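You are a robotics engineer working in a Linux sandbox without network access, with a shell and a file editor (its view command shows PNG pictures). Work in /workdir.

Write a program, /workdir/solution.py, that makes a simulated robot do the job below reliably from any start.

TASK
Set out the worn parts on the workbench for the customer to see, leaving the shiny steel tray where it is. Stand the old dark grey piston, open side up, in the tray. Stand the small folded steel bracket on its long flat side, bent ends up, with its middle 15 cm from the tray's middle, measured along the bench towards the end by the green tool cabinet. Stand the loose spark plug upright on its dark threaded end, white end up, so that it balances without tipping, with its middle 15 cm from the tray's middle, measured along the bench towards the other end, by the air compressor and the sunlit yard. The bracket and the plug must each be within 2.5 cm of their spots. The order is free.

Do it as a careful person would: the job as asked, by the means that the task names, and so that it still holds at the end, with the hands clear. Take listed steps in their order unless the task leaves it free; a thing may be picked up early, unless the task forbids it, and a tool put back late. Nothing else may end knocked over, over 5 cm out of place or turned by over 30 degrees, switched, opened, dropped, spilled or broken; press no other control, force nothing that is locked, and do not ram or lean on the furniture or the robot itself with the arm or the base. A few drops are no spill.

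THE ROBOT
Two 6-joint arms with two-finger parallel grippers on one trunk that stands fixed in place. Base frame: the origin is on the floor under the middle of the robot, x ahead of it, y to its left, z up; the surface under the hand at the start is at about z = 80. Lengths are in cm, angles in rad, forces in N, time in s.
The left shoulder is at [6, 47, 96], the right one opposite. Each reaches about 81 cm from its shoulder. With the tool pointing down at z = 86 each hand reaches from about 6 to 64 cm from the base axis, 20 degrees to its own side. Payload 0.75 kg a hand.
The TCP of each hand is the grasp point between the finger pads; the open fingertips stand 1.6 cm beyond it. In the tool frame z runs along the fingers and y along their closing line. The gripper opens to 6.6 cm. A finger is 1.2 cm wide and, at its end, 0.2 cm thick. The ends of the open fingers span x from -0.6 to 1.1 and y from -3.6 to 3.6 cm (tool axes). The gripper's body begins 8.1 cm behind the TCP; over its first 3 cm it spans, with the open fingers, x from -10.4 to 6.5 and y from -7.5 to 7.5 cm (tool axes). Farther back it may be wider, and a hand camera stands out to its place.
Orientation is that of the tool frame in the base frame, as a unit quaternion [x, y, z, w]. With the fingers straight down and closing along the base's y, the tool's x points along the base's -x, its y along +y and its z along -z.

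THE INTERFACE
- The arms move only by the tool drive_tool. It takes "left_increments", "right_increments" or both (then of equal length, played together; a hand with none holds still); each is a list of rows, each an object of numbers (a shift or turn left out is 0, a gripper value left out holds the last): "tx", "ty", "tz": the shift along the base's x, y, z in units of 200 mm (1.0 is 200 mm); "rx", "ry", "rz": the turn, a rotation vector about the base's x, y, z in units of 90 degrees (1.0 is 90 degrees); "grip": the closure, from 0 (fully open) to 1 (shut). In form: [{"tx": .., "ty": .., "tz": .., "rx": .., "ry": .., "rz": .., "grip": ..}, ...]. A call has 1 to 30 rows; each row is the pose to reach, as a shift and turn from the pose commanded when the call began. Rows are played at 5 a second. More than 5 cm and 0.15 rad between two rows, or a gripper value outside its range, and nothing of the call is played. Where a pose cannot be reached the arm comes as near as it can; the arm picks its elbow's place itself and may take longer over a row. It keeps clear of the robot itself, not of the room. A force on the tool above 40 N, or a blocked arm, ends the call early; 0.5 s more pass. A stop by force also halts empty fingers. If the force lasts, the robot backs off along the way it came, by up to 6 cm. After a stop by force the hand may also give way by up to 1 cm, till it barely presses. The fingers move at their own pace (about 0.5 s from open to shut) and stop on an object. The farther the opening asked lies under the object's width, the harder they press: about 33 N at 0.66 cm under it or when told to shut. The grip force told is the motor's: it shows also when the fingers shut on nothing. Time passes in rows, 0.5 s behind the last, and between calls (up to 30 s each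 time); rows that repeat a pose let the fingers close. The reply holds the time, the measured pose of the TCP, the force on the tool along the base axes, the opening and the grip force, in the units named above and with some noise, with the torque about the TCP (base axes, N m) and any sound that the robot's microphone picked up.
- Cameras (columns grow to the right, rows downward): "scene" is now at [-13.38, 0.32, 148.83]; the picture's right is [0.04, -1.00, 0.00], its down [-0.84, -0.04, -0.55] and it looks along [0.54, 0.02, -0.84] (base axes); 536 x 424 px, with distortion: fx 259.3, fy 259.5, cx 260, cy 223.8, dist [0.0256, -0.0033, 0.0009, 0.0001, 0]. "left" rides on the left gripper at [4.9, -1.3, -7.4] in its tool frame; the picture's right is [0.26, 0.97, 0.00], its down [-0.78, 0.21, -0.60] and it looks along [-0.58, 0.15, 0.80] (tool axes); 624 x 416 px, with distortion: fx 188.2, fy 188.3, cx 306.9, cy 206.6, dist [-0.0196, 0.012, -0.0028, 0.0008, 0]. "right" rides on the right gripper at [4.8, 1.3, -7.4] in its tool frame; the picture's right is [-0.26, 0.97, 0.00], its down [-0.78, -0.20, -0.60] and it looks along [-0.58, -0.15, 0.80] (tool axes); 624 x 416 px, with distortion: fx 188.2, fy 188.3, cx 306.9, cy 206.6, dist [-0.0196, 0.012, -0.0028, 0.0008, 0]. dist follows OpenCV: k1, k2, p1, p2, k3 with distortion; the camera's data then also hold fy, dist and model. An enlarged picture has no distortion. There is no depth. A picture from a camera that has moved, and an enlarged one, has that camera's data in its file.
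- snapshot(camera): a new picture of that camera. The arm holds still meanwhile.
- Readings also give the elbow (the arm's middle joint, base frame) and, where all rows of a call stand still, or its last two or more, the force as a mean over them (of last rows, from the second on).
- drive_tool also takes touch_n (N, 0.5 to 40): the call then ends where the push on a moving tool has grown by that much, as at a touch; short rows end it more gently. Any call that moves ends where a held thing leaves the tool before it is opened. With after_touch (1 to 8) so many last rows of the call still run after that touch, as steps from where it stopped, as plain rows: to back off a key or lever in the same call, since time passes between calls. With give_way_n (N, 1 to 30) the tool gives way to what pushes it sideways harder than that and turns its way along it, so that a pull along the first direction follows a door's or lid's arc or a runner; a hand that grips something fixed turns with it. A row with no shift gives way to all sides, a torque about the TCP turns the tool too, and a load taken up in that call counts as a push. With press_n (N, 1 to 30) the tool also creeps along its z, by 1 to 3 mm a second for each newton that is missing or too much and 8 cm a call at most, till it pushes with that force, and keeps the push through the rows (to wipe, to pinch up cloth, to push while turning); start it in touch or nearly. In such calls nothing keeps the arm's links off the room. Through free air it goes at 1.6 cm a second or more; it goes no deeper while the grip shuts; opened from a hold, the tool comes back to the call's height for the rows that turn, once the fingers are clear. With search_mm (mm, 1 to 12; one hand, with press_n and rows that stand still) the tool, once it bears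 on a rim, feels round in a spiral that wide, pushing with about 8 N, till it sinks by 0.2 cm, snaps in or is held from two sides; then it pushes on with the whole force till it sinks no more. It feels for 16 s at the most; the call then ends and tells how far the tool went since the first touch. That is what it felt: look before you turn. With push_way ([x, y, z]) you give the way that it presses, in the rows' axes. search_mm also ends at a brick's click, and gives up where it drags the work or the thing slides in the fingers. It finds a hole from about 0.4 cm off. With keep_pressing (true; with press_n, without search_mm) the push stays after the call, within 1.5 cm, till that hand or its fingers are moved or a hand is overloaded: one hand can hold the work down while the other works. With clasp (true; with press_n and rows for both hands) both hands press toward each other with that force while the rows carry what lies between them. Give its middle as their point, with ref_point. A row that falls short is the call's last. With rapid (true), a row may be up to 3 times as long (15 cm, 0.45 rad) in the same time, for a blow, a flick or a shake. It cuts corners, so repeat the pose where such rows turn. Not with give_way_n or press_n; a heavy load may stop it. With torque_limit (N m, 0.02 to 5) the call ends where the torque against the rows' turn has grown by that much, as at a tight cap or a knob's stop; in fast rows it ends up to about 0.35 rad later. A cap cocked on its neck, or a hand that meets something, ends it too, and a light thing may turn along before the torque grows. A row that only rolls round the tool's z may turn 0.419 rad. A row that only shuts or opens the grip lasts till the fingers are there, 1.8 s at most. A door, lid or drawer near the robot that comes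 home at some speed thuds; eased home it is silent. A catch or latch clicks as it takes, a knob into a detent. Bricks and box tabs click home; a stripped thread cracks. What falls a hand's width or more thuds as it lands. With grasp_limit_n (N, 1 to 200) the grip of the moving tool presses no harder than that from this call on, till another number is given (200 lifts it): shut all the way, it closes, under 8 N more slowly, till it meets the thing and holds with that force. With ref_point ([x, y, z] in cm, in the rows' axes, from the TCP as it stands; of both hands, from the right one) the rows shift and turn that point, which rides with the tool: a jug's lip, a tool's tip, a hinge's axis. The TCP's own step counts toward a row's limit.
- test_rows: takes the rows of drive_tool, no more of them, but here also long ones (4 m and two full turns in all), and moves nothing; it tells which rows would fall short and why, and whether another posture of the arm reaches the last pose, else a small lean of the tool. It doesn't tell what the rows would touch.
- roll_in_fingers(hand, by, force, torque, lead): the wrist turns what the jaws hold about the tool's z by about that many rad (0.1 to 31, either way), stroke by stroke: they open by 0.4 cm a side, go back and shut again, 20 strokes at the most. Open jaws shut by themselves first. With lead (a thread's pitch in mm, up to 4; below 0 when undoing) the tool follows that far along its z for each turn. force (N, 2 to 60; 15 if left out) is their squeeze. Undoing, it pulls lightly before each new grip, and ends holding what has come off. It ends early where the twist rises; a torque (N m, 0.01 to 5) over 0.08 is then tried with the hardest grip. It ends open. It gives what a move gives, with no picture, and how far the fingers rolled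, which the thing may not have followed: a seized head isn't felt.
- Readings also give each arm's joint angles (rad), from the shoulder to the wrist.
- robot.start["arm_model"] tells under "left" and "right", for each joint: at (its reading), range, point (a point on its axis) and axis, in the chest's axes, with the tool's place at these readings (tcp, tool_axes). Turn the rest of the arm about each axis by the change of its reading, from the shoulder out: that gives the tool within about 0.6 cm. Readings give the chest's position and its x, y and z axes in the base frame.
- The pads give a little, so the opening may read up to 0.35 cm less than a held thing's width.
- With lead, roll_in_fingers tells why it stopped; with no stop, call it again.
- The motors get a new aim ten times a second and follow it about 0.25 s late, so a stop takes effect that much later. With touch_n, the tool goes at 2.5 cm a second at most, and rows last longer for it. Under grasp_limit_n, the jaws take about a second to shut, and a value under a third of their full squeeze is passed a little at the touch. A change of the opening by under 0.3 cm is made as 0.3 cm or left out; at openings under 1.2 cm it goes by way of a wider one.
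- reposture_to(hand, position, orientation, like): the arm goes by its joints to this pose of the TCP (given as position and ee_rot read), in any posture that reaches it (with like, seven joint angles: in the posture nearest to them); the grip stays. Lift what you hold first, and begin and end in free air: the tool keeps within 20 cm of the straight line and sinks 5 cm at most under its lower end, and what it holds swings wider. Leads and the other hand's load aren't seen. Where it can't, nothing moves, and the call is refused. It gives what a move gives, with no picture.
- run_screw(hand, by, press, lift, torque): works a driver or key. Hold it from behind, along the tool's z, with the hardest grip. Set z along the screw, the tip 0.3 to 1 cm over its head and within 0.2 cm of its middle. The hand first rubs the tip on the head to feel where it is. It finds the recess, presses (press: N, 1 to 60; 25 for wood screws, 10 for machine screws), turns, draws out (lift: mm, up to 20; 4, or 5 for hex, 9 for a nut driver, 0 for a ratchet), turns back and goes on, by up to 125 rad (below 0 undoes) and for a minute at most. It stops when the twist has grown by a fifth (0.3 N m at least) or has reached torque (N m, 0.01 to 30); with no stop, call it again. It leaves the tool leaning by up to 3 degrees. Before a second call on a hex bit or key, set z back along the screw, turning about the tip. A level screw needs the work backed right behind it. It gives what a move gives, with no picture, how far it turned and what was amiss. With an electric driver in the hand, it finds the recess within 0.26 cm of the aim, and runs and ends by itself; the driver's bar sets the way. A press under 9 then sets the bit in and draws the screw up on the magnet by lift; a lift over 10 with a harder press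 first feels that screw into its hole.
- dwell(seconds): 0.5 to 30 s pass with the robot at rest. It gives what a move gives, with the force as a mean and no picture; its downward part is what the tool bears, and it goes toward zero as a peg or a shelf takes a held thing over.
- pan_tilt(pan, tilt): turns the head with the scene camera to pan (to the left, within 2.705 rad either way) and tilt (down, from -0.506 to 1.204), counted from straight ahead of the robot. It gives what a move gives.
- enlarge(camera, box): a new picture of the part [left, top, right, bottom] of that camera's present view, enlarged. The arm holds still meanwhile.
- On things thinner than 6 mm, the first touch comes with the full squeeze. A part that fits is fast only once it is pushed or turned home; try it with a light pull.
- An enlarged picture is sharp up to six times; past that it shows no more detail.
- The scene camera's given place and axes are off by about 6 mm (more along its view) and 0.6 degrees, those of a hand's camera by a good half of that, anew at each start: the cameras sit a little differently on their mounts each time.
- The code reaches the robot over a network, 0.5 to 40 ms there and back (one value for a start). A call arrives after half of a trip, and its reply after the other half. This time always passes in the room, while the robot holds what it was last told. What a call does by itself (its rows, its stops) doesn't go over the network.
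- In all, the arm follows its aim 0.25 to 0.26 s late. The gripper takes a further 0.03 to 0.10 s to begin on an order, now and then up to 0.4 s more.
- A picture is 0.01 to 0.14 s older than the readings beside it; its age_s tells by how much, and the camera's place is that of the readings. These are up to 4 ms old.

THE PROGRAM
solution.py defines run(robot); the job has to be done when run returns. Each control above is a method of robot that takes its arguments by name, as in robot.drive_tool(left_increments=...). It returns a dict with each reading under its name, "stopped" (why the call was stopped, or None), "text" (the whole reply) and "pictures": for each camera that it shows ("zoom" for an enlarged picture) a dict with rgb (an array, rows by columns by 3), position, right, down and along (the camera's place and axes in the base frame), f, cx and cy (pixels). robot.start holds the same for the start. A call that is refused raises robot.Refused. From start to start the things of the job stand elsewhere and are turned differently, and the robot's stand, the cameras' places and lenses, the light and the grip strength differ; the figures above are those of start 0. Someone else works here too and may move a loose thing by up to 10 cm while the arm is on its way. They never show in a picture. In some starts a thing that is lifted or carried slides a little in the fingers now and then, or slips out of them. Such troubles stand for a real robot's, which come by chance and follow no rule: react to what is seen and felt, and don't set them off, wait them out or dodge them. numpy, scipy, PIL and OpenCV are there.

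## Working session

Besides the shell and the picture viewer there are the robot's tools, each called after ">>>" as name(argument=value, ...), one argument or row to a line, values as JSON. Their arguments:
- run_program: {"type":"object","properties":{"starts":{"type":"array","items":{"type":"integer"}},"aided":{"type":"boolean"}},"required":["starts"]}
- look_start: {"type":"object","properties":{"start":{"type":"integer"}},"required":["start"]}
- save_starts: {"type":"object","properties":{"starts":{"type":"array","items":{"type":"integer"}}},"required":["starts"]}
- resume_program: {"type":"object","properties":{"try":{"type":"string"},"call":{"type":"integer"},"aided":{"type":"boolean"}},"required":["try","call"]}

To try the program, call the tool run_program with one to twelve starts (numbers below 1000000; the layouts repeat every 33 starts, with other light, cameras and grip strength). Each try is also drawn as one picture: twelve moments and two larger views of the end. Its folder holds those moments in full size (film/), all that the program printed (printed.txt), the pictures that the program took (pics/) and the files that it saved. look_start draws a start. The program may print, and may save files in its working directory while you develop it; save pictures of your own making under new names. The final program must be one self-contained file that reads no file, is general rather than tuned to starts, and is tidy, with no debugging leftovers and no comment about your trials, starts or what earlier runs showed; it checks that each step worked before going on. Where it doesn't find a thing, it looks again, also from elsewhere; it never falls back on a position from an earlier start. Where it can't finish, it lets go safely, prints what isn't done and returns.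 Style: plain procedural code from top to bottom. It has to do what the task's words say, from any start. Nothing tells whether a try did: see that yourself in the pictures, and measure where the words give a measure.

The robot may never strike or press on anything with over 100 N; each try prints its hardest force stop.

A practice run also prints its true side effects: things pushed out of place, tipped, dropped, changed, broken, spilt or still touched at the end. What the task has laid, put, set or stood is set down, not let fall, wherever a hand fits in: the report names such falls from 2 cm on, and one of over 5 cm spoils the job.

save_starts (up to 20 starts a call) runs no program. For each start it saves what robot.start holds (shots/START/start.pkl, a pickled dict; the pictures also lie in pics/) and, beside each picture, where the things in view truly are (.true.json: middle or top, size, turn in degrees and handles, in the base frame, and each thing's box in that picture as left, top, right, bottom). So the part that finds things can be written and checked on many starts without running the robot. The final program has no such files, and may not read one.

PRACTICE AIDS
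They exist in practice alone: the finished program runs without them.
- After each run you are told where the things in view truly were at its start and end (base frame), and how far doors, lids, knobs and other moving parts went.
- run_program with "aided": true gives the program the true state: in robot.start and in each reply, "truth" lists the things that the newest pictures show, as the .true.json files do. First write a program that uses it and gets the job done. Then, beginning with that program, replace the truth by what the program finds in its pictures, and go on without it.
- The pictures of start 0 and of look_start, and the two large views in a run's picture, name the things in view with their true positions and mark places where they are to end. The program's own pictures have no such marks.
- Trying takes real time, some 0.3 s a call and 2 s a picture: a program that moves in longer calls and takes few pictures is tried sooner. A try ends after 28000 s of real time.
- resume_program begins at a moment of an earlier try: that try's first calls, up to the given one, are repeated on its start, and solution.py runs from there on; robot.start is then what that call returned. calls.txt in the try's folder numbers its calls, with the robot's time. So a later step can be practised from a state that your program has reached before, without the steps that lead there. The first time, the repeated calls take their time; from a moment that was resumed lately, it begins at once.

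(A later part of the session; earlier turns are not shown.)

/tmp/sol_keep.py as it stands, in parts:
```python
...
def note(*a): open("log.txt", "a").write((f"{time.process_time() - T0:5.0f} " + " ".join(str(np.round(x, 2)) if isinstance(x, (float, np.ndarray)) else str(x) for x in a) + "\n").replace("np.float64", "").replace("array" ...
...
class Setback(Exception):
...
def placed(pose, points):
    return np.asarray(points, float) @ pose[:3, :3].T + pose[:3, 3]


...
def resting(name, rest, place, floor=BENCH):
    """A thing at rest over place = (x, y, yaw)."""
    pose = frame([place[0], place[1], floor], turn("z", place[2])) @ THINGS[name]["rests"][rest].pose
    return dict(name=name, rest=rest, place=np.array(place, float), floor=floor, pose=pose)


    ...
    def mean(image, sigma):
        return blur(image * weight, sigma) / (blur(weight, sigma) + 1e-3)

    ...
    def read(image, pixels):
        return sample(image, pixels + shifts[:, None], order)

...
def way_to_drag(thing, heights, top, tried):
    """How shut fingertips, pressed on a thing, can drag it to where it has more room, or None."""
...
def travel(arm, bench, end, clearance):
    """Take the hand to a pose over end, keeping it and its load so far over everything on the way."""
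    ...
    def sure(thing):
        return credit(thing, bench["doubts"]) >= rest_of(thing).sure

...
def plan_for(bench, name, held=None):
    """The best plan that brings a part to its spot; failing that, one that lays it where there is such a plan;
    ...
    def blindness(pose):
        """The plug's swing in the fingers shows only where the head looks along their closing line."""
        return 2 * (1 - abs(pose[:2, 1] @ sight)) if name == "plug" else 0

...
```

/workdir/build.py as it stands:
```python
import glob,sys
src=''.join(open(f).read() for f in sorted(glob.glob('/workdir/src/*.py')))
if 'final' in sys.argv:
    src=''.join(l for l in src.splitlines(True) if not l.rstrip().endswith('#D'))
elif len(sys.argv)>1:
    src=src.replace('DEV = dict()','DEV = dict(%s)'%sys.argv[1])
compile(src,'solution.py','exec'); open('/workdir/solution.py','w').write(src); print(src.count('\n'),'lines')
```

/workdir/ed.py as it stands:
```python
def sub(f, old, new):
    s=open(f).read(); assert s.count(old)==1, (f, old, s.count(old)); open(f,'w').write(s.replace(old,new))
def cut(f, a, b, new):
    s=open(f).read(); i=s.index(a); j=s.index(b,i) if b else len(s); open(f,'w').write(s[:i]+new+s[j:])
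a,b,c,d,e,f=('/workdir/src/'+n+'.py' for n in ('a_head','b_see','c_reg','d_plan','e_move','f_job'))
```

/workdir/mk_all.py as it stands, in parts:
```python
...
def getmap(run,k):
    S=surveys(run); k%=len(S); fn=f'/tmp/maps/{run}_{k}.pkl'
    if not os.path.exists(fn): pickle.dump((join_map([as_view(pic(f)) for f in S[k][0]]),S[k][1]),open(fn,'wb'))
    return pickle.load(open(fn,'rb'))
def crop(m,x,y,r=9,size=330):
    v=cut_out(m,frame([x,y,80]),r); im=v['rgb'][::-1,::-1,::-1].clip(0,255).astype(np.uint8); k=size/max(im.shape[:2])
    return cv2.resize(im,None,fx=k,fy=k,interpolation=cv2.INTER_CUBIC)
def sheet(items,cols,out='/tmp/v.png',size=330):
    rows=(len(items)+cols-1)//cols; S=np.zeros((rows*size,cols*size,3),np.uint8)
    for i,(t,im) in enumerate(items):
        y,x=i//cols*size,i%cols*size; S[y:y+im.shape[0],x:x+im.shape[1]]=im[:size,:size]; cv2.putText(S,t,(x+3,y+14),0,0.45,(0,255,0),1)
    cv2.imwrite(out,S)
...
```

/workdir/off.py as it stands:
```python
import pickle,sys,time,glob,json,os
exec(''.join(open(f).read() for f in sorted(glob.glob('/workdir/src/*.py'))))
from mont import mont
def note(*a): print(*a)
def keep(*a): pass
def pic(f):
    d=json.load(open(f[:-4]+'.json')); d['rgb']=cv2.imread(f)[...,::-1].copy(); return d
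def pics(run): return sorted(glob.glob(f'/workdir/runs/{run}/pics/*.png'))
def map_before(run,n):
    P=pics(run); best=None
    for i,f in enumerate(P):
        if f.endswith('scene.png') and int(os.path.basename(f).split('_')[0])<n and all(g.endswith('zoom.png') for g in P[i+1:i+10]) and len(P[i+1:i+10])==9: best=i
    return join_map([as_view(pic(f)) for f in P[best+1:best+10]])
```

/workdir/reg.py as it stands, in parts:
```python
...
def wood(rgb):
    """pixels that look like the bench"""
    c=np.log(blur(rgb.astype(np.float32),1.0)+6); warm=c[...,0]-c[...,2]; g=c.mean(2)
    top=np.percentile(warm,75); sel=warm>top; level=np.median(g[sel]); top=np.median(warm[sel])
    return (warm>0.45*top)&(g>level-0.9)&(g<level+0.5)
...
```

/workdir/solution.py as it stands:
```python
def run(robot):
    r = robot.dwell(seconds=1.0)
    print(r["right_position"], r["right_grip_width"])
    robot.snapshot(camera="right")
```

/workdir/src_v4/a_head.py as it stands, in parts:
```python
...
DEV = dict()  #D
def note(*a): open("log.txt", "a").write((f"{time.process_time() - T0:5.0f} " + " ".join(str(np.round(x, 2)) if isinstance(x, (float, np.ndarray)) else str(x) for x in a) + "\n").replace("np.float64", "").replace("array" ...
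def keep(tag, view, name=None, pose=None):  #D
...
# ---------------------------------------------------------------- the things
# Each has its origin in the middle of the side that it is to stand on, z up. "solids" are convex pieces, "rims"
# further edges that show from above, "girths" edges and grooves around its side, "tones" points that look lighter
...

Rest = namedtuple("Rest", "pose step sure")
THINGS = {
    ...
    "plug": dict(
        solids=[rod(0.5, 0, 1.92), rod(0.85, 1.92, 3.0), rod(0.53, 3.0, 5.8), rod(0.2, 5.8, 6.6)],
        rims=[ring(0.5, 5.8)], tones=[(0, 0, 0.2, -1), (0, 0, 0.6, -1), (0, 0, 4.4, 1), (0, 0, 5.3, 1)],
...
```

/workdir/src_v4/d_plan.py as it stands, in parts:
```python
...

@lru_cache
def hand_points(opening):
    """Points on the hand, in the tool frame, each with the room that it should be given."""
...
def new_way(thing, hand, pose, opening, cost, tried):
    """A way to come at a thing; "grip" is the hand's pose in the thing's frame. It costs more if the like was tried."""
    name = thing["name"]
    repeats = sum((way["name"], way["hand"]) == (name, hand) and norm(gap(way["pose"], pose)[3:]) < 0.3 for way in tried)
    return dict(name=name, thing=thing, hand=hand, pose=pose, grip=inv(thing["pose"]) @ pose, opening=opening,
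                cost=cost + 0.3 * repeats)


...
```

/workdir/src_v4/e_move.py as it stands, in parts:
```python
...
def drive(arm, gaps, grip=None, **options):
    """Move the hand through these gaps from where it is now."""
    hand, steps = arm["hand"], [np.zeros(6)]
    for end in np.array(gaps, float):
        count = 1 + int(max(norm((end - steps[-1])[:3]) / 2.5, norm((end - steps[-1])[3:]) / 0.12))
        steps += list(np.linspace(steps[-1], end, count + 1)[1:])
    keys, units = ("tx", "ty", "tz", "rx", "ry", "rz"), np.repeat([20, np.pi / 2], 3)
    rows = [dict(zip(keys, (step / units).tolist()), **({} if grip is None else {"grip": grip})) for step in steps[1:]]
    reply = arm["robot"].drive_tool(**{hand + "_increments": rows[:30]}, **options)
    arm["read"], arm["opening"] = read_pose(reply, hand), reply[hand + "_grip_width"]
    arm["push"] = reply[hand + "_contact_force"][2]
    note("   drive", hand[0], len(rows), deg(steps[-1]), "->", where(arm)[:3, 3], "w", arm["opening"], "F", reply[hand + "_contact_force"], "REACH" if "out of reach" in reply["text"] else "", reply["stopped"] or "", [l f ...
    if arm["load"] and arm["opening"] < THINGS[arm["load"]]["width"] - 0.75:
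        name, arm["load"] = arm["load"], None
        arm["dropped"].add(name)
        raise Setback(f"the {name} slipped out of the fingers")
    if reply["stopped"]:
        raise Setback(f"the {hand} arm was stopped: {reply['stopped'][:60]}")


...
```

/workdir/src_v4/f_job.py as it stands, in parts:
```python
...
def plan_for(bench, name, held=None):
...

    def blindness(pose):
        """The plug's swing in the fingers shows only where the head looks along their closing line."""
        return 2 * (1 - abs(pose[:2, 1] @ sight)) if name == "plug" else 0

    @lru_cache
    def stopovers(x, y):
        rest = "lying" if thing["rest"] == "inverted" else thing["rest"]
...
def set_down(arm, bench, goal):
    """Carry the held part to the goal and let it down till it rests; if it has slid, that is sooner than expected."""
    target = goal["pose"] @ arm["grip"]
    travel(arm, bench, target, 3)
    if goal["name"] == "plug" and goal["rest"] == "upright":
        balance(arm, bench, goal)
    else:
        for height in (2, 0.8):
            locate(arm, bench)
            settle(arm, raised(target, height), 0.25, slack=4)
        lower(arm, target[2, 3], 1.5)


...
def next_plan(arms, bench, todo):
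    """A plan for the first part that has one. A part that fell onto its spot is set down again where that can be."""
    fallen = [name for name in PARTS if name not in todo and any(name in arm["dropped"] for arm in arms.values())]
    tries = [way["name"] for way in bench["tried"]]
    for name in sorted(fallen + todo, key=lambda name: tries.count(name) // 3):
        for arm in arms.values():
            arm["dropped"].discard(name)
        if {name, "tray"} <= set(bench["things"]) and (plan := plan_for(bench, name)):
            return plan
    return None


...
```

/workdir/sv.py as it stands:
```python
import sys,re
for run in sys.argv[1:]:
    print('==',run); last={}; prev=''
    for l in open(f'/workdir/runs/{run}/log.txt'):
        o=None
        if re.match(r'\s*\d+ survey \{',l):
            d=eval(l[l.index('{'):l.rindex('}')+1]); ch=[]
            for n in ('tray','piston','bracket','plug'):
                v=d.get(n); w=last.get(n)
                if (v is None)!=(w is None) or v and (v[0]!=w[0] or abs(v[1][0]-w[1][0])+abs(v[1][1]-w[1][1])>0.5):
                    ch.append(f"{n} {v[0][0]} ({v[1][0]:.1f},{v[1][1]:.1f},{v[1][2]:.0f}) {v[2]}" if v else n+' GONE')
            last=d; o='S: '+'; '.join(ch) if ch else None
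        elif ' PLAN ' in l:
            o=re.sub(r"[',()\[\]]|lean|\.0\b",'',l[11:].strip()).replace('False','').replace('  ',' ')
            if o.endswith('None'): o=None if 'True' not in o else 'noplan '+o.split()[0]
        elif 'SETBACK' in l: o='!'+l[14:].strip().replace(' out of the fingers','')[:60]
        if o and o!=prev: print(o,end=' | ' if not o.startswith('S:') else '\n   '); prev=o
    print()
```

>>> resume_program(
  try="023_start88",
  call=123,
)

```text
start 88: the program ran to its end; ended at 173 s after 2 calls; force stops 0; side effects: bolt dish is still touched; old piston was let fall 5 cm into its place; picture: runs/028_start88/film.png
truly, at the start (base frame, cm): old piston middle [42.6, 1.0, 81.8], turned 123.0 degrees; bolt dish top [54.5, -7.4, 80.4], turned -90.0 degrees; steel bracket middle [35.1, 15.2, 81.0], turned -90.0 degrees; workbench top [73.0, 17.5, 80.0], turned -90.0 degrees; old spark plug middle [36.4, -13.0, 80.8], turned -90.0 degrees; parts tray middle [54.5, -7.4, 81.2], turned -90.0 degrees; right bench drawer middle [38.9, -7.5, 67.0], slid to 0.0 (shut 0.0, open 34.0)
truly, at the end (base frame, cm): old piston middle [53.2, -8.9, 82.2], turned -11.0 degrees; bolt dish top [55.0, -6.9, 80.4], turned -87.0 degrees; steel bracket middle [35.1, 15.2, 81.0], turned -90.0 degrees; workbench top [73.0, 17.5, 80.0], turned -90.0 degrees; old spark plug middle [36.4, -13.0, 80.8], turned -90.0 degrees; parts tray middle [55.0, -6.9, 81.2], turned -87.0 degrees; right bench drawer middle [38.9, -7.5, 67.0], slid to 0.0 (shut 0.0, open 34.0); scouring pad middle [80.0, -20.0, 81.0]; new air filter middle [86.0, -5.0, 81.0], turned -82.0 degrees; carburettor cleaner can middle [93.0, -20.0, 89.5], turned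 -90.0 degrees; wire brush middle [76.0, -39.0, 82.0], turned -88.0 degrees; cross screwdriver middle [83.0, -39.0, 81.5], turned -90.0 degrees; air box lid middle [88.0, 18.0, 87.1], turned -90.0 degrees; air filter box middle [88.0, 20.0, 82.5], turned -90.0 degrees
truly, parts that move: right bench drawer slides from 0 (shut) to 340 (open) mm: 0 at the start, 0 to 0 on the way, 0 at the end
[54.66, -6.8, 82.33] 6.56
```

```bash
cd /workdir && cp /tmp/sol_keep.py solution.py && cat > t_off.py <<'EOF'
import glob,re,numpy as np
R={}
for fn in glob.glob('/workdir/runs/01[6]_*/log.txt')+glob.glob('/workdir/runs/02[56]_*/log.txt'):
    load=None; name=None
    for l in open(fn):
        if ' PLAN ' in l: name=l.split()[2]
        if 'at pick' in l: load=name
        if 'lowered' in l or 'SETBACK' in l or 'DROP' in l or 'measure' in l: load=None
        if load and '   off' in l:
            R.setdefault(load,[]).append([float(x) for x in re.findall(r'-?\d+\.?\d*',l[l.index('['):])])
for k,v in R.items():
    v=np.array(v); print(k,len(v),'too low by',np.percentile(v[:,2],[0,5,50,95,99,100]).round(2),'sideways',np.percentile(np.hypot(v[:,0],v[:,1]),[50,99,100]).round(2),'turn',np.percentile(np.linalg.norm(v[:,3:],axis=1),[50,99]).round(1))
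EOF
python t_off.py
```

```text
piston 130 too low by [-2.51 -1.77 -0.2   0.27  0.61  1.37] sideways [0.21 0.66 1.21] turn [0.9 3.7]
bracket 79 too low by [-2.72 -1.89 -0.01  0.24  0.3   0.33] sideways [0.2  0.56 0.69] turn [0.8 2.4]
plug 290 too low by [-2.31 -0.96 -0.14  0.26  0.6   1.3 ] sideways [0.22 0.7  0.99] turn [0.9 3.5]
```

```bash
cd /workdir && cat > /tmp/e.py <<'EOF'
exec(open('/workdir/ed.py').read())
sub(f,'travel(arm, bench, target, 3)','travel(arm, bench, target, 2.4)')
cut(f,'    def blindness(pose):','    @lru_cache\n    def stopovers','''    def blindness(pose):
        """The plug's swing in the fingers shows where the head looks along their closing line, if they hold it
        from the side."""
        return 2 * (1 - abs(pose[:2, 1] @ sight)) + 5 * max(-pose[2, 2] - 0.7, 0) if name == "plug" else 0

''')
sub(f,'''        if {name, "tray"} <= set(bench["things"]) and (plan := plan_for(bench, name)):
            return plan
''','''        plan = {name, "tray"} <= set(bench["things"]) and plan_for(bench, name)
        if plan and (name in todo or "goal" in plan):
            return plan
''')
sub(d,'''    name = thing["name"]
    repeats = sum((way["name"], way["hand"]) == (name, hand) and norm(gap(way["pose"], pose)[3:]) < 0.3 for way in tried)
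    return dict(name=name, thing=thing, hand=hand, pose=pose, grip=inv(thing["pose"]) @ pose, opening=opening,
                cost=cost + 0.3 * repeats)
''','''    repeats = sum((way["name"], way["hand"]) == (thing["name"], hand) and norm(gap(way["pose"], pose)[3:]) < 0.3
                  for way in tried)
    return dict(name=thing["name"], thing=thing, hand=hand, pose=pose, grip=inv(thing["pose"]) @ pose,
                opening=opening, cost=cost + 0.3 * repeats)
''')
EOF
python /tmp/e.py && python build.py final && awk 'length>120' solution.py; sed -n '/^def new_way/,/^def best_plan/p;/^def plan_for/,/^def off_fingers/p' solution.py
cat > t_up.py <<'EOF'
exec(open('/workdir/mk_all.py').read())
bench=pickle.load(open('/tmp/b101.pkl','rb'))
for rest,place in [('upright',(46,-27,0)),('upright',(36,-15,0)),('upright',(58,-28,0)),('lying',(35.4,-12.6,0))]:
    bench['things']['plug']=resting('plug',rest,place); plan_for(bench,'plug')
EOF
python t_up.py | sed 's/np.float64//g'
```

```text
1067 lines
def new_way(thing, hand, pose, opening, cost, tried):
    """A way to come at a thing; "grip" is the hand's pose in the thing's frame. It costs more if the like was tried."""
    repeats = sum((way["name"], way["hand"]) == (thing["name"], hand) and norm(gap(way["pose"], pose)[3:]) < 0.3
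                  for way in tried)
    return dict(name=thing["name"], thing=thing, hand=hand, pose=pose, grip=inv(thing["pose"]) @ pose,
                opening=opening, cost=cost + 0.3 * repeats)


def ways_to_take(thing, heights, tried=(), awkward=False):
    """The ways in which a hand can take a resting thing; the awkward ones add shallow grips."""
    name, kind, ways = thing["name"], THINGS[thing["name"]], []
    hold, opening = placed(thing["pose"], kind["hold"]), min(kind["width"] + 2.0, OPEN)
    yaws = range(0, 360, 15) if is_round(thing) else thing["place"][2] + np.array([0, 180])
    leans = range(-50, 51, 10 if is_round(thing) else 5)
    for yaw, lean, clear in product(yaws, leans, kind["clear"] if awkward else kind["clear"][:1]):
        rot = tool(yaw, lean)
        pose = frame(hold - 0.35 * rot[:, 0] + 0.7 * (clear - kind["clear"][0]) * UP, rot)
        tips = placed(pose, block((-0.3, 1.0), [0], [1.6]))[:, 2].min()
        pose = backed(pose, max(thing["floor"] + clear - tips, 0))
        if is_round(thing):                     # its yaw is free: take the one with which this grip can lay it down
            thing = resting(name, thing["rest"], (*thing["place"][:2], yaw + 180 * (lean > 0)), thing["floor"])
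        for hand in SHOULDER:
            cost = effort(hand, [pose, raised(pose, 6), backed(pose, 2), backed(pose, 5)], opening, heights)
            if cost < np.inf:
                ways.append(new_way(thing, hand, pose, opening, cost + clear, tried))
    return ways


def way_to_drag(thing, heights, top, tried):
    """How shut fingertips, pressed on a thing, can drag it to where it has more room, or None."""
    points = body(thing["name"], thing["pose"])
    room = CELL * cv2.distanceTransform((top & (heights <= thing["floor"])).astype(np.uint8), cv2.DIST_L2, 3)
    over = np.r_[points[:, :2].mean(0), points[:, 2].max() + 1]
    aside = (-30, 0, 30) if thing["rest"] == "lying" else (-60, -30, 0, 30, 60, 90)     # else it would roll
    moves, ways = [], []
    for heading, length in product(aside, (-6, -3, 3, 6)):
        shift = length * turn("z", thing["place"][2] + heading)[:, 0]
        rooms = [look_up(room, points + part * shift) for part in np.linspace(0, 1, 5)]
        if all(np.mean(later == 0) <= np.mean(rooms[0] == 0) for later in rooms):
            moves.append((np.minimum(rooms[-1], 5).mean() - 0.1 * abs(over[0] + shift[0] - 38), shift))
    for (gain, shift), hand, yaw, lean in product(moves, SHOULDER, range(0, 360, 30), range(-40, 41, 20)):
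        pose = frame(over - tool(yaw, lean) @ [0.35 + 0.5 * np.sign(lean), 0, 1.6], tool(yaw, lean))
        cost = effort(hand, [pose, backed(pose, 5), nudged(pose, shift), nudged(pose, shift + 5 * UP)], 0, heights)
        if cost < np.inf:
            ways.append(dict(new_way(thing, hand, pose, 0, cost - gain, tried), shift=shift))
    return min(ways, key=lambda way: way["cost"], default=None)


def best_plan(ways, goals, heights):
def plan_for(bench, name, held=None):
    """The best plan that brings a part to its spot; failing that, one that lays it where there is such a plan;
    failing that, a way to drag it into the open."""
    thing, spot, heights = bench["things"][name], goal_spots(bench)[name], relief(bench["things"], name)
    sight = (spot - bench["pose"][:2, 3]) / norm(spot - bench["pose"][:2, 3])

    def blindness(pose):
        """The plug's swing in the fingers shows where the head looks along their closing line, if they hold it
        from the side."""
        return 2 * (1 - abs(pose[:2, 1] @ sight)) + 5 * max(-pose[2, 2] - 0.7, 0) if name == "plug" else 0

    @lru_cache
    def stopovers(x, y):
        rest = "lying" if thing["rest"] == "inverted" else thing["rest"]
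        poses = [resting(name, rest, (x, y, yaw)) for yaw in range(0, 360, 30)]
        onward = [best_plan(ways_to_take(pose, heights), goals[::2], heights) for pose in poses]
        return [dict(pose, cost=lambda _, cost=plan["cost"]: cost) for pose, plan in zip(poses, onward) if plan]

    floor = TRAY_FLOOR if name == "piston" else BENCH
    goals = [dict(resting(name, "upright", (*spot, yaw), floor), cost=blindness) for yaw in range(0, 360, 15)]
    for awkward in (False, True):
        ways = [held] if held else ways_to_take(thing, heights, bench["tried"], awkward)
        plan = best_plan(ways, goals, heights)
        for x, y, _ in bare_spots(bench, 6, [36, 0.8 * spot[1]])[:12] if ways else []:
            plan = plan or best_plan(ways, stopovers(x, y), heights)
        if plan:
            return plan
    return None if held else way_to_drag(thing, heights, bench["top"], bench["tried"])


def confirm(view, bench, name):
    """Check in a hand's view that a part rests where it is thought to, and note its exact place."""
    thing = bench["things"][name]
    seen = refine(view, thing, (4, 2, 1))
    if seen["score"] < 0.35:
        bench["doubts"].append(thing)
        raise Setback(f"the {name} is not as expected")
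    bench["things"][name] = seen
    return seen["pose"]


def line_up(arm, bench, plan, height):
    """Come in along the fingers, following the part in the hand's camera, to so far over the planned pose.
    Returns that pose for the part as it is seen from there."""
    bench["things"][plan["name"]] = plan["thing"]
    travel(arm, bench, backed(plan["pose"], 5), 3.5)
    set_fingers(arm, plan["opening"])
    view = locate(arm, bench)
    if not view["located"]:
        raise Setback(f"the {arm['hand']} hand could not tell where it is")
    settle(arm, backed(confirm(view, bench, plan["name"]) @ plan["grip"], height), 0.25)
    return confirm(locate(arm, bench), bench, plan["name"]) @ plan["grip"]


def drag(arm, bench, plan):
    """Press the shut fingertips on the part, draw it along and lift them off."""
    settle(arm, line_up(arm, bench, plan, 1.5), 0.15)
    way = np.r_[np.zeros(10), np.linspace(0, 1, 20)]
    drive(arm, np.outer(way, [*plan["shift"], 0, 0, 0]), press_n=3, push_way=[0, 0, -1])
    settle(arm, raised(where(arm), 3), 0.8)


def take(arm, bench, plan):
    """Bring the open fingers around the part and close them."""
    name, thing = plan["name"], plan["thing"]
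    above = min(body(name, thing["pose"])[:, 2].max() - thing["floor"] + 0.5, 5)
    target = line_up(arm, bench, plan, above)
    settle(arm, backed(target, above / 2), 0.25)
    settle(arm, raised(target, 0.5), 0.2)
    settle(arm, target, 0.15)
    ease(arm)
    arm["grip"] = plan["grip"] @ inv(target) @ where(arm)
    set_fingers(arm, 0)
    if abs(arm["opening"] - THINGS[name]["width"]) > 0.6:
        raise Setback(f"the fingers did not close on the {name}")
    arm["load"] = name


def off_fingers(view, hand, level):
PLAN plug False ('right', 'upright', [51.2, -25.1, 255.0], 'lean', (40.0), (40.0), (1.07))
PLAN plug False ('right', 'upright', [51.2, -25.1, 255.0], 'lean', (40.0), (40.0), (1.07))
PLAN plug False ('right', 'upright', [51.2, -25.1, 255.0], 'lean', (40.0), (40.0), (1.04))
PLAN plug False ('right', 'upright', [51.2, -25.1, 90.0], 'lean', (20.0), (70.0), (2.6))
```

```bash
cd /workdir && cat > /tmp/e.py <<'EOF'
exec(open('/workdir/ed.py').read())
sub(f,'''    for awkward in (False, True):
''','''    if name in DEV.get("drag", []) and not held: DEV["drag"].remove(name); return way_to_drag(thing, heights, bench["top"], bench["tried"])  #D
    for awkward in (False, True):
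''')
EOF
python /tmp/e.py && python build.py resume=1; for s in 86 90 91; do grep pan_tilt runs/017_start$s/calls.txt | tr '\n' ' ' | sed 's/ s pan_tilt//g'; echo; python - <<EOF
import re
L=[l for l in open('/workdir/runs/017_start$s/log.txt') if re.match(r'\s*\d+ survey \{',l)]
print([ (i,[round(x) for x in eval(l[l.index('{'):].replace('np.float64','')).get('plug',(0,[0]))[1]]) for i,l in enumerate(L)][-8:])
EOF
done
```

```text
1108 lines
7 10.9 48 79.8 101 153.7 176 315.7 238 464.2 306 608.9 389 748.0 456 881.6 545 1031.4 610 1152.4 677 1267.6 751 1392.0 839 1521.0 915 1671.2 954 1749.0 993 1834.0 
[(8, [49, -26, 321]), (9, [49, -26, 321]), (10, [49, -26, 321]), (11, [49, -26, 321]), (12, [51, -19, 2]), (13, [51, -19, 2]), (14, [51, -19, 2]), (15, [51, -19, 2])]
7 10.9 50 82.1 109 211.9 174 362.2 273 588.5 388 810.2 500 1019.8 605 1238.9 672 1377.4 739 1517.8 
[(2, [36, -8, 0]), (3, [36, -8, 0]), (4, [37, -8, 361]), (5, [38, -9, 3]), (6, [62, -6, 9]), (7, [60, -4, 1]), (8, [60, -4, 1]), (9, [60, -4, 1])]
7 11.1 59 94.7 101 161.0 149 228.1 204 292.9 238 345.1 282 414.6 325 466.4 368 522.4 422 589.5 468 665.2 520 727.4 562 786.4 598 849.1 635 904.4 686 964.3 697 980.5 708 999.0 
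[(10, [52, -19, 137]), (11, [52, -19, 137]), (12, [52, -19, 137]), (13, [52, -19, 137]), (14, [52, -19, 137]), (15, [52, -19, 137]), (16, [52, -19, 137]), (17, [52, -19, 137])]
```

>>> resume_program(
  try="017_start91",
  call=685,
)

```text
start 91: the program ran to its end; ended at 1180 s after 164 calls; force stops 0; side effects: old piston was let fall 5 cm into its place; picture: runs/029_start91/film.png
truly, at the start (base frame, cm): old piston middle [32.9, 7.8, 81.8], turned -167.0 degrees; bolt dish top [57.9, -8.9, 80.4], turned -90.0 degrees; steel bracket middle [39.3, -1.2, 81.0], turned -90.0 degrees; workbench top [73.0, 12.5, 80.0], turned -90.0 degrees; old spark plug middle [36.4, -18.0, 80.8], turned -90.0 degrees; parts tray middle [57.9, -8.9, 81.2], turned -90.0 degrees; right bench drawer middle [38.9, -12.5, 67.0], slid to 0.0 (shut 0.0, open 34.0)
truly, at the end (base frame, cm): old piston middle [56.5, -9.0, 82.2], turned 101.0 degrees; bolt dish top [57.5, -8.9, 80.4], turned -90.0 degrees; steel bracket middle [57.6, 6.0, 81.0], turned -77.0 degrees; workbench top [73.0, 12.5, 80.0], turned -90.0 degrees; old spark plug middle [57.3, -23.9, 83.3], turned 105.0 degrees; left bench drawer middle [38.9, 40.5, 67.0], slid to 0.0 (shut 0.0, open 34.0)
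truly, parts that move: right bench drawer slides from 0 (shut) to 340 (open) mm: 0 at the start, 0 to 0 on the way, 0 at the end; left bench drawer slides from 0 (shut) to 340 (open) mm: 0 at the start, 0 to 0 on the way, 0 at the end
All three parts stand on their spots.
```

>>> resume_program(
  try="017_start90",
  call=604,
)

```text
start 90: the program ran to its end; ended at 2495 s after 681 calls; force stops 0; side effects: old piston tipped; picture: runs/030_start90/film.png
truly, at the start (base frame, cm): old piston middle [32.9, 12.5, 81.8], turned 107.0 degrees; bolt dish top [63.1, 5.8, 80.4], turned -90.0 degrees; steel bracket middle [34.1, 21.7, 81.0], turned -90.0 degrees; workbench top [73.0, 22.5, 80.0], turned -90.0 degrees; old spark plug middle [36.4, -8.0, 80.8], turned -90.0 degrees; parts tray middle [63.1, 5.8, 81.2], turned -90.0 degrees; right bench drawer middle [38.9, -2.5, 67.0], slid to 0.0 (shut 0.0, open 34.0)
truly, at the end (base frame, cm): 
truly, parts that move: right bench drawer slides from 0 (shut) to 340 (open) mm: 0 at the start, 0 to 0 on the way, 0 at the end; left bench drawer slides from 0 (shut) to 340 (open) mm: 0 at the start, 0 to 0 on the way, 0 at the end
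Not done: piston, bracket
```

```bash
cd /workdir && python sv.py $(ls runs | tail -2); grep -h DRAG $(ls -d runs/* | tail -2 | sed 's/$/\/log.txt/')
```

```text
== 029_start91
S: tray u (57.4,-10.1,-1) 0.87; piston u (57.3,-10.1,0) 0.76; bracket u (57.8,4.8,104) 0.73; plug l (51.7,-18.6,137) 0.6
   noplan plug | S: piston u (56.5,-10.0,180) 0.74; plug l (51.1,-18.9,112) 0.59
   noplan plug | S: plug l (49.9,-24.9,114) 0.59
   plug right up 57.4 -25 75 35 55 1.4 | S: plug u (57.3,-24.9,255) 0.55
   
== 030_start90
S: tray u (62.9,5.3,-0) 0.84; piston i (36.1,2.4,0) 0.57; bracket u (66.6,0.9,270) 0.51; plug l (36.4,-8.2,-1) 0.7
   noplan piston | S: piston i (36.9,4.8,0) 0.56
   noplan piston | S: piston i (38.0,7.2,0) 0.57
   noplan piston | S: piston i (37.6,9.4,0) 0.58
   noplan bracket | plug right up 63 -9.7 75 20 70 3.12 | S: plug u (62.8,-9.8,255) 0.58
   noplan bracket | noplan piston | S: piston i (37.5,11.3,0) 0.58
   noplan bracket | noplan piston | S: piston i (37.5,13.6,0) 0.58
   noplan bracket | noplan piston | S: piston i (37.5,15.5,0) 0.58
   noplan bracket | noplan piston | S: piston i (37.7,13.6,0) 0.59
   noplan bracket | noplan piston | S: piston i (37.5,15.7,0) 0.59
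   noplan bracket | noplan piston | S: piston i (37.7,13.6,0) 0.59
   noplan bracket | noplan piston | S: piston i (38.0,11.6,0) 0.58
   noplan bracket | noplan piston | S: piston i (37.7,14.1,0) 0.59
   noplan bracket | noplan piston | S: piston i (38.0,12.1,0) 0.58
   noplan bracket | noplan piston | S: piston i (38.1,10.0,0) 0.58
   noplan bracket | noplan piston | S: piston i (38.1,12.4,0) 0.58
   noplan bracket | noplan piston | S: piston i (37.7,14.3,0) 0.59
   noplan bracket | noplan piston | S: piston i (37.7,16.7,0) 0.6
   noplan bracket | noplan piston | S: piston i (37.6,19.0,0) 0.59
   
   36 DRAG plug right [-5.85  1.34  0.  ] [ 0.    0.34 -0.94] [-1.  0.  0.]
   49 DRAG plug right [-0.83 -5.94 -0.  ] [ 0.3  -0.17 -0.94] [0.5  0.87 0.  ]
   94 DRAG piston left [1.5 2.6 0. ] [-0.   -0.34 -0.94] [ 1. -0.  0.]
  125 DRAG piston left [1.5 2.6 0. ] [ 0.34  0.   -0.94] [0. 1. 0.]
  153 DRAG piston left [0. 3. 0.] [-0.17 -0.3  -0.94] [-0.87  0.5   0.  ]
  228 DRAG piston left [0. 3. 0.] [ 0.  0. -1.] [-0.5   0.87  0.  ]
  264 DRAG piston left [0. 3. 0.] [-0. -0. -1.] [ 0.87 -0.5   0.  ]
  303 DRAG piston left [0. 3. 0.] [ 0.  0. -1.] [0. 1. 0.]
  340 DRAG piston left [-0. -3. -0.] [-0. -0. -1.] [ 1. -0.  0.]
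  373 DRAG piston left [0. 3. 0.] [ 0. -0. -1.] [0.87 0.5  0.  ]
  410 DRAG piston left [-0. -3. -0.] [ 0. -0. -1.] [0.5  0.87 0.  ]
  453 DRAG piston left [-0. -3. -0.] [-0. -0. -1.] [ 0.5  -0.87  0.  ]
  484 DRAG piston left [0. 3. 0.] [ 0.  0. -1.] [-0.87  0.5   0.  ]
  522 DRAG piston left [-0. -3. -0.] [ 0.3   0.17 -0.94] [ 0.5  -0.87  0.  ]
  555 DRAG piston left [-0. -3. -0.] [-0.17 -0.3  -0.94] [ 0.87 -0.5   0.  ]
  592 DRAG piston left [0. 3. 0.] [ 0.3   0.17 -0.94] [-0.5   0.87  0.  ]
  636 DRAG piston left [0. 3. 0.] [-0.3  -0.17 -0.94] [-0.5   0.87  0.  ]
  678 DRAG piston left [0. 3. 0.] [ 0.17  0.3  -0.94] [ 0.87 -0.5   0.  ]
  717 DRAG piston left [0. 3. 0.] [ 0.    0.34 -0.94] [ 1. -0.  0.]
```

```bash
cd /workdir && sed 's/np.float64//g' runs/029_start91/log.txt | sed -n '/DRAG/,/survey {/p' | grep -v "   off\| expected\|search" | sed -n '/seen plug/,/travel/p' | cut -c7-130 | head -18; cat > t_v.py <<'EOF'
exec(open('/workdir/mk_all.py').read())
I=[]
for k in (0,1):
    m,t=getmap('029_start91',k); I.append((f'91 {k}',crop(m,54,-14,12)))
m,t=getmap('030_start90',0); I.append(('90',crop(m,56,10,22)))
for f in sorted(glob.glob('runs/029_start91/k*seen_plug.png'))[:2]: I.append(('seen',cv2.resize(cv2.imread(f),None,fx=.78,fy=.78)))
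sheet(I,3)
EOF
python t_v.py
```

```text
  seen plug [-0.03  0.05 -1.35] 0.68
   drive r 1 [ 0.12  1.33 -1.5   1.99 -1.21 -1.53] -> [ 51.59 -20.01  88.01] w 0.0 F [1.6, 0.9, 5.6]   []
   drive r 1 [-0.07  0.92 -1.5   1.27 -0.54 -1.17] -> [ 51.56 -19.06  86.35] w 0.0 F [2.0, -0.3, 5.4]   []
   drive r 1 [-0.06  0.32 -0.41  0.    0.    0.  ] -> [ 51.49 -18.79  85.95] w 0.0 F [2.7, 0.7, 5.4]   []
  settle 3 [ 0.01  0.05 -0.01  0.51 -0.03 -0.58]
  locate (230, 258) change [-0.1   0.09 -0.07  0.27 -0.09  0.56]
  seen plug [-0.01 -0.    0.87] 0.72
   drive r 1 [ 0.15  0.6  -1.45  0.    0.    0.  ] -> [ 51.18 -18.18  84.21] w 0.0 F [-13.8, -7.9, 3.2]   []
   drive r 1 [ 0.32 -0.02  0.23  0.64 -0.67 -0.33] -> [ 51.49 -18.01  84.36] w 0.0 F [-9.0, -3.7, 3.5]   []
   drive r 1 [ 0.01 -0.19  0.08  0.    0.    0.  ] -> [ 51.6  -18.08  84.37] w 0.0 F [-1.5, -1.1, 3.5]   []
   drive r 1 [-0.1  -0.12  0.07  0.    0.    0.  ] -> [ 51.55 -18.22  84.17] w 0.0 F [8.2, 4.8, 1.5]   []
   drive r 1 [-0.05  0.02  0.27  0.    0.    0.  ] -> [ 51.4  -18.32  84.01] w 0.0 F [11.2, 5.4, 0.1]   []
   drive r 1 [0.1  0.12 0.43 0.   0.   0.  ] -> [ 51.36 -18.36  84.03] w 0.0 F [-8.6, -3.8, -3.4]   []
   drive r 1 [0.14 0.16 0.41 0.   0.   0.  ] -> [ 51.44 -18.3   84.3 ] w 0.0 F [-6.9, -3.7, -3.3]   []
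   drive r 1 [ 0.06  0.1   0.14  0.22 -0.73  0.39] -> [ 51.45 -18.21  84.42] w 0.0 F [-0.2, -0.4, -1.8]   []
  settle 8 [ 0.05  0.01  0.02  0.31 -0.56 -0.07]
   drive r 30 [-5.85  1.34  0.    0.    0.    0.  ] -> [ 47.84 -17.5   81.96] w 0.0 F [22.4, 1.8, 8.4]   []
   drive r 2 [0. 0. 3. 0. 0. 0.] -> [ 45.86 -17.01  81.97] w 0.0 F [10.7, 6.1, -7.9]   []
```

View /tmp/v.png

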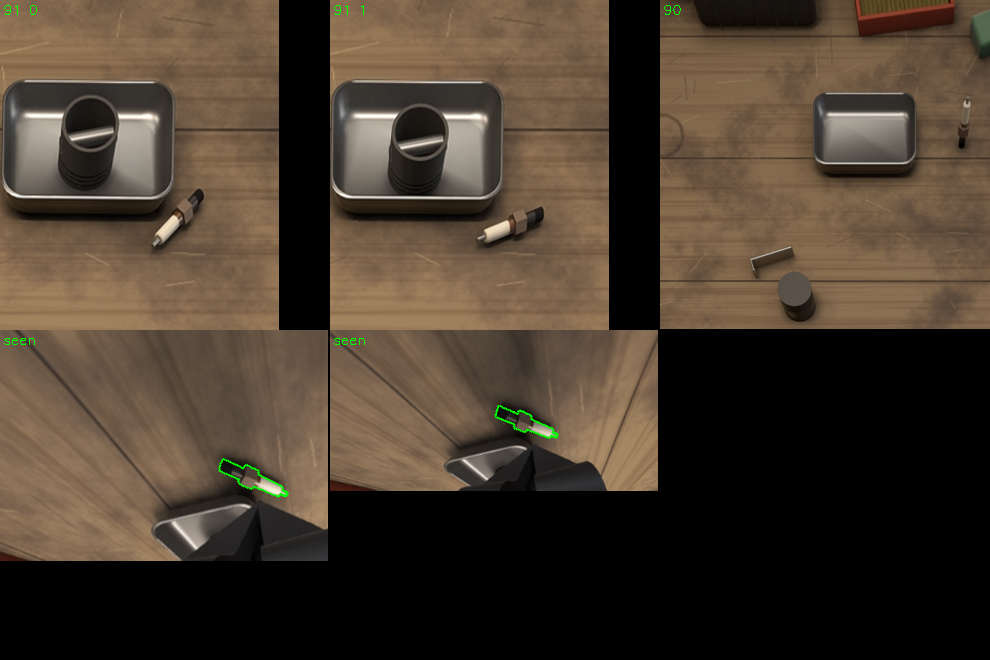

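```bash
cd /workdir && cat > /tmp/e.py <<'EOF'
exec(open('/workdir/ed.py').read())
sub(a,'solids=[rod(0.5, 0, 1.92), rod(0.85, 1.92, 3.0), rod(0.53','solids=[rod(0.85, 1.92, 3.0), rod(0.5, 0, 1.92), rod(0.53')
cut(a,'# Each has its origin','Rest = namedtuple','''# Each has its origin in the middle of the side that it is to stand on, z up. "solids" are convex pieces (the main
# one first), "rims" further edges that show from above, "girths" edges and grooves around its side, "tones" points
# that look lighter (+1) or darker (-1) than wood. The fingers take it at "hold", where it is "width" wide, with
# their tips at least "clear" over the floor (the usual height first). "rests" are the ways it can lie, the likeliest
# first: its pose over a point of the bench, the step in which to try yaws (360 where it is round), and the likeness
# from which a sighting of it is sure.

''')
sub(d,'''    over = np.r_[points[:, :2].mean(0), points[:, 2].max() + 1]
    aside = (-30, 0, 30) if thing["rest"] == "lying" else (-60, -30, 0, 30, 60, 90)     # else it would roll
''','''    over = np.r_[placed(thing["pose"], THINGS[thing["name"]]["solids"][0])[:, :2].mean(0), points[:, 2].max() + 1]
    aside = (-20, 0, 20) if thing["rest"] == "lying" else (-60, -30, 0, 30, 60, 90)     # else it would roll
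''')
sub(f,'return None if held else way_to_drag(','return None if held or len(ways) > 4 else way_to_drag(')
sub(f,'''    failing that, a way to drag it into the open."""''','''    failing that, if the hands can hardly get at it, a way to drag it into the open."""''')
sub(e,'''    if arm["load"] and arm["opening"] <''','''    if reply.get("truth"): note("   truth", [(t["name"][-6:], t.get("middle")) for t in reply["truth"] if t["name"] in ("old piston", "parts tray", "old spark plug")])  #D
    if arm["load"] and arm["opening"] <''')
EOF
python /tmp/e.py && python build.py resume=1; python - <<'EOF'
import json,glob
f=sorted(glob.glob('/workdir/shots/*/*/*scene.true.json')+glob.glob('/workdir/shots/*/*scene.true.json'))[0]; d=json.load(open(f)); print(str(d)[:400])
EOF
```

```text
1109 lines
{'time_s': 0.0, 'things': [{'name': 'old piston', 'centre': [38.7, 0.6, 81.8], 'size': [5.3, 5.2, 3.6], 'yaw': 66.0, 'tilt': 0, 'foot_top_z': [80.0, 83.6], 'box': [253, 195, 269, 215]}, {'name': 'bolt dish', 'top': [51.2, -12.9, 80.4], 'size': [14.2, 9.2], 'yaw': -90.0}, {'name': 'steel bracket', 'centre': [27.9, 10.2, 81.0], 'size': [7.0, 1.8, 2.0], 'yaw': -90.0, 'tilt': 0, 'foot_top_z': [80.0, 8
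```

```bash
cd /workdir; ls; wc -l src/*; cat build.py
```

```text
__pycache__
build.py
dev.py
ed.py
kin.py
lg.sh
margins.py
mk_all.py
mk_maps.py
mont.py
off.py
pics
reg.py
runs
shots
show.py
solution.py
src
src_v1
src_v2
src_v3
src_v4
start0
summ.py
sv.py
t101.py
t_br.py
t_br2.py
t_br3.py
t_ch.py
t_dims.py
t_drag.py
t_find.py
t_m2.py
t_m3.py
t_m4.py
t_meas.py
t_meas_data.py
t_off.py
t_pist.py
t_pl.py
t_pl2.py
t_pl3.py
t_pl4.py
t_pl5.py
t_plan.py
t_plan2.py
t_plan3.py
t_reg.py
t_reg2.py
t_search.py
t_up.py
t_v.py
  152 src/a_head.py
  241 src/b_see.py
   56 src/c_reg.py
  166 src/d_plan.py
  156 src/e_move.py
  338 src/f_job.py
 1109 total
import glob,sys
src=''.join(open(f).read() for f in sorted(glob.glob('/workdir/src/*.py')))
if 'final' in sys.argv:
    src=''.join(l for l in src.splitlines(True) if not l.rstrip().endswith('#D'))
elif len(sys.argv)>1:
    src=src.replace('DEV = dict()','DEV = dict(%s)'%sys.argv[1])
compile(src,'solution.py','exec'); open('/workdir/solution.py','w').write(src); print(src.count('\n'),'lines')
```

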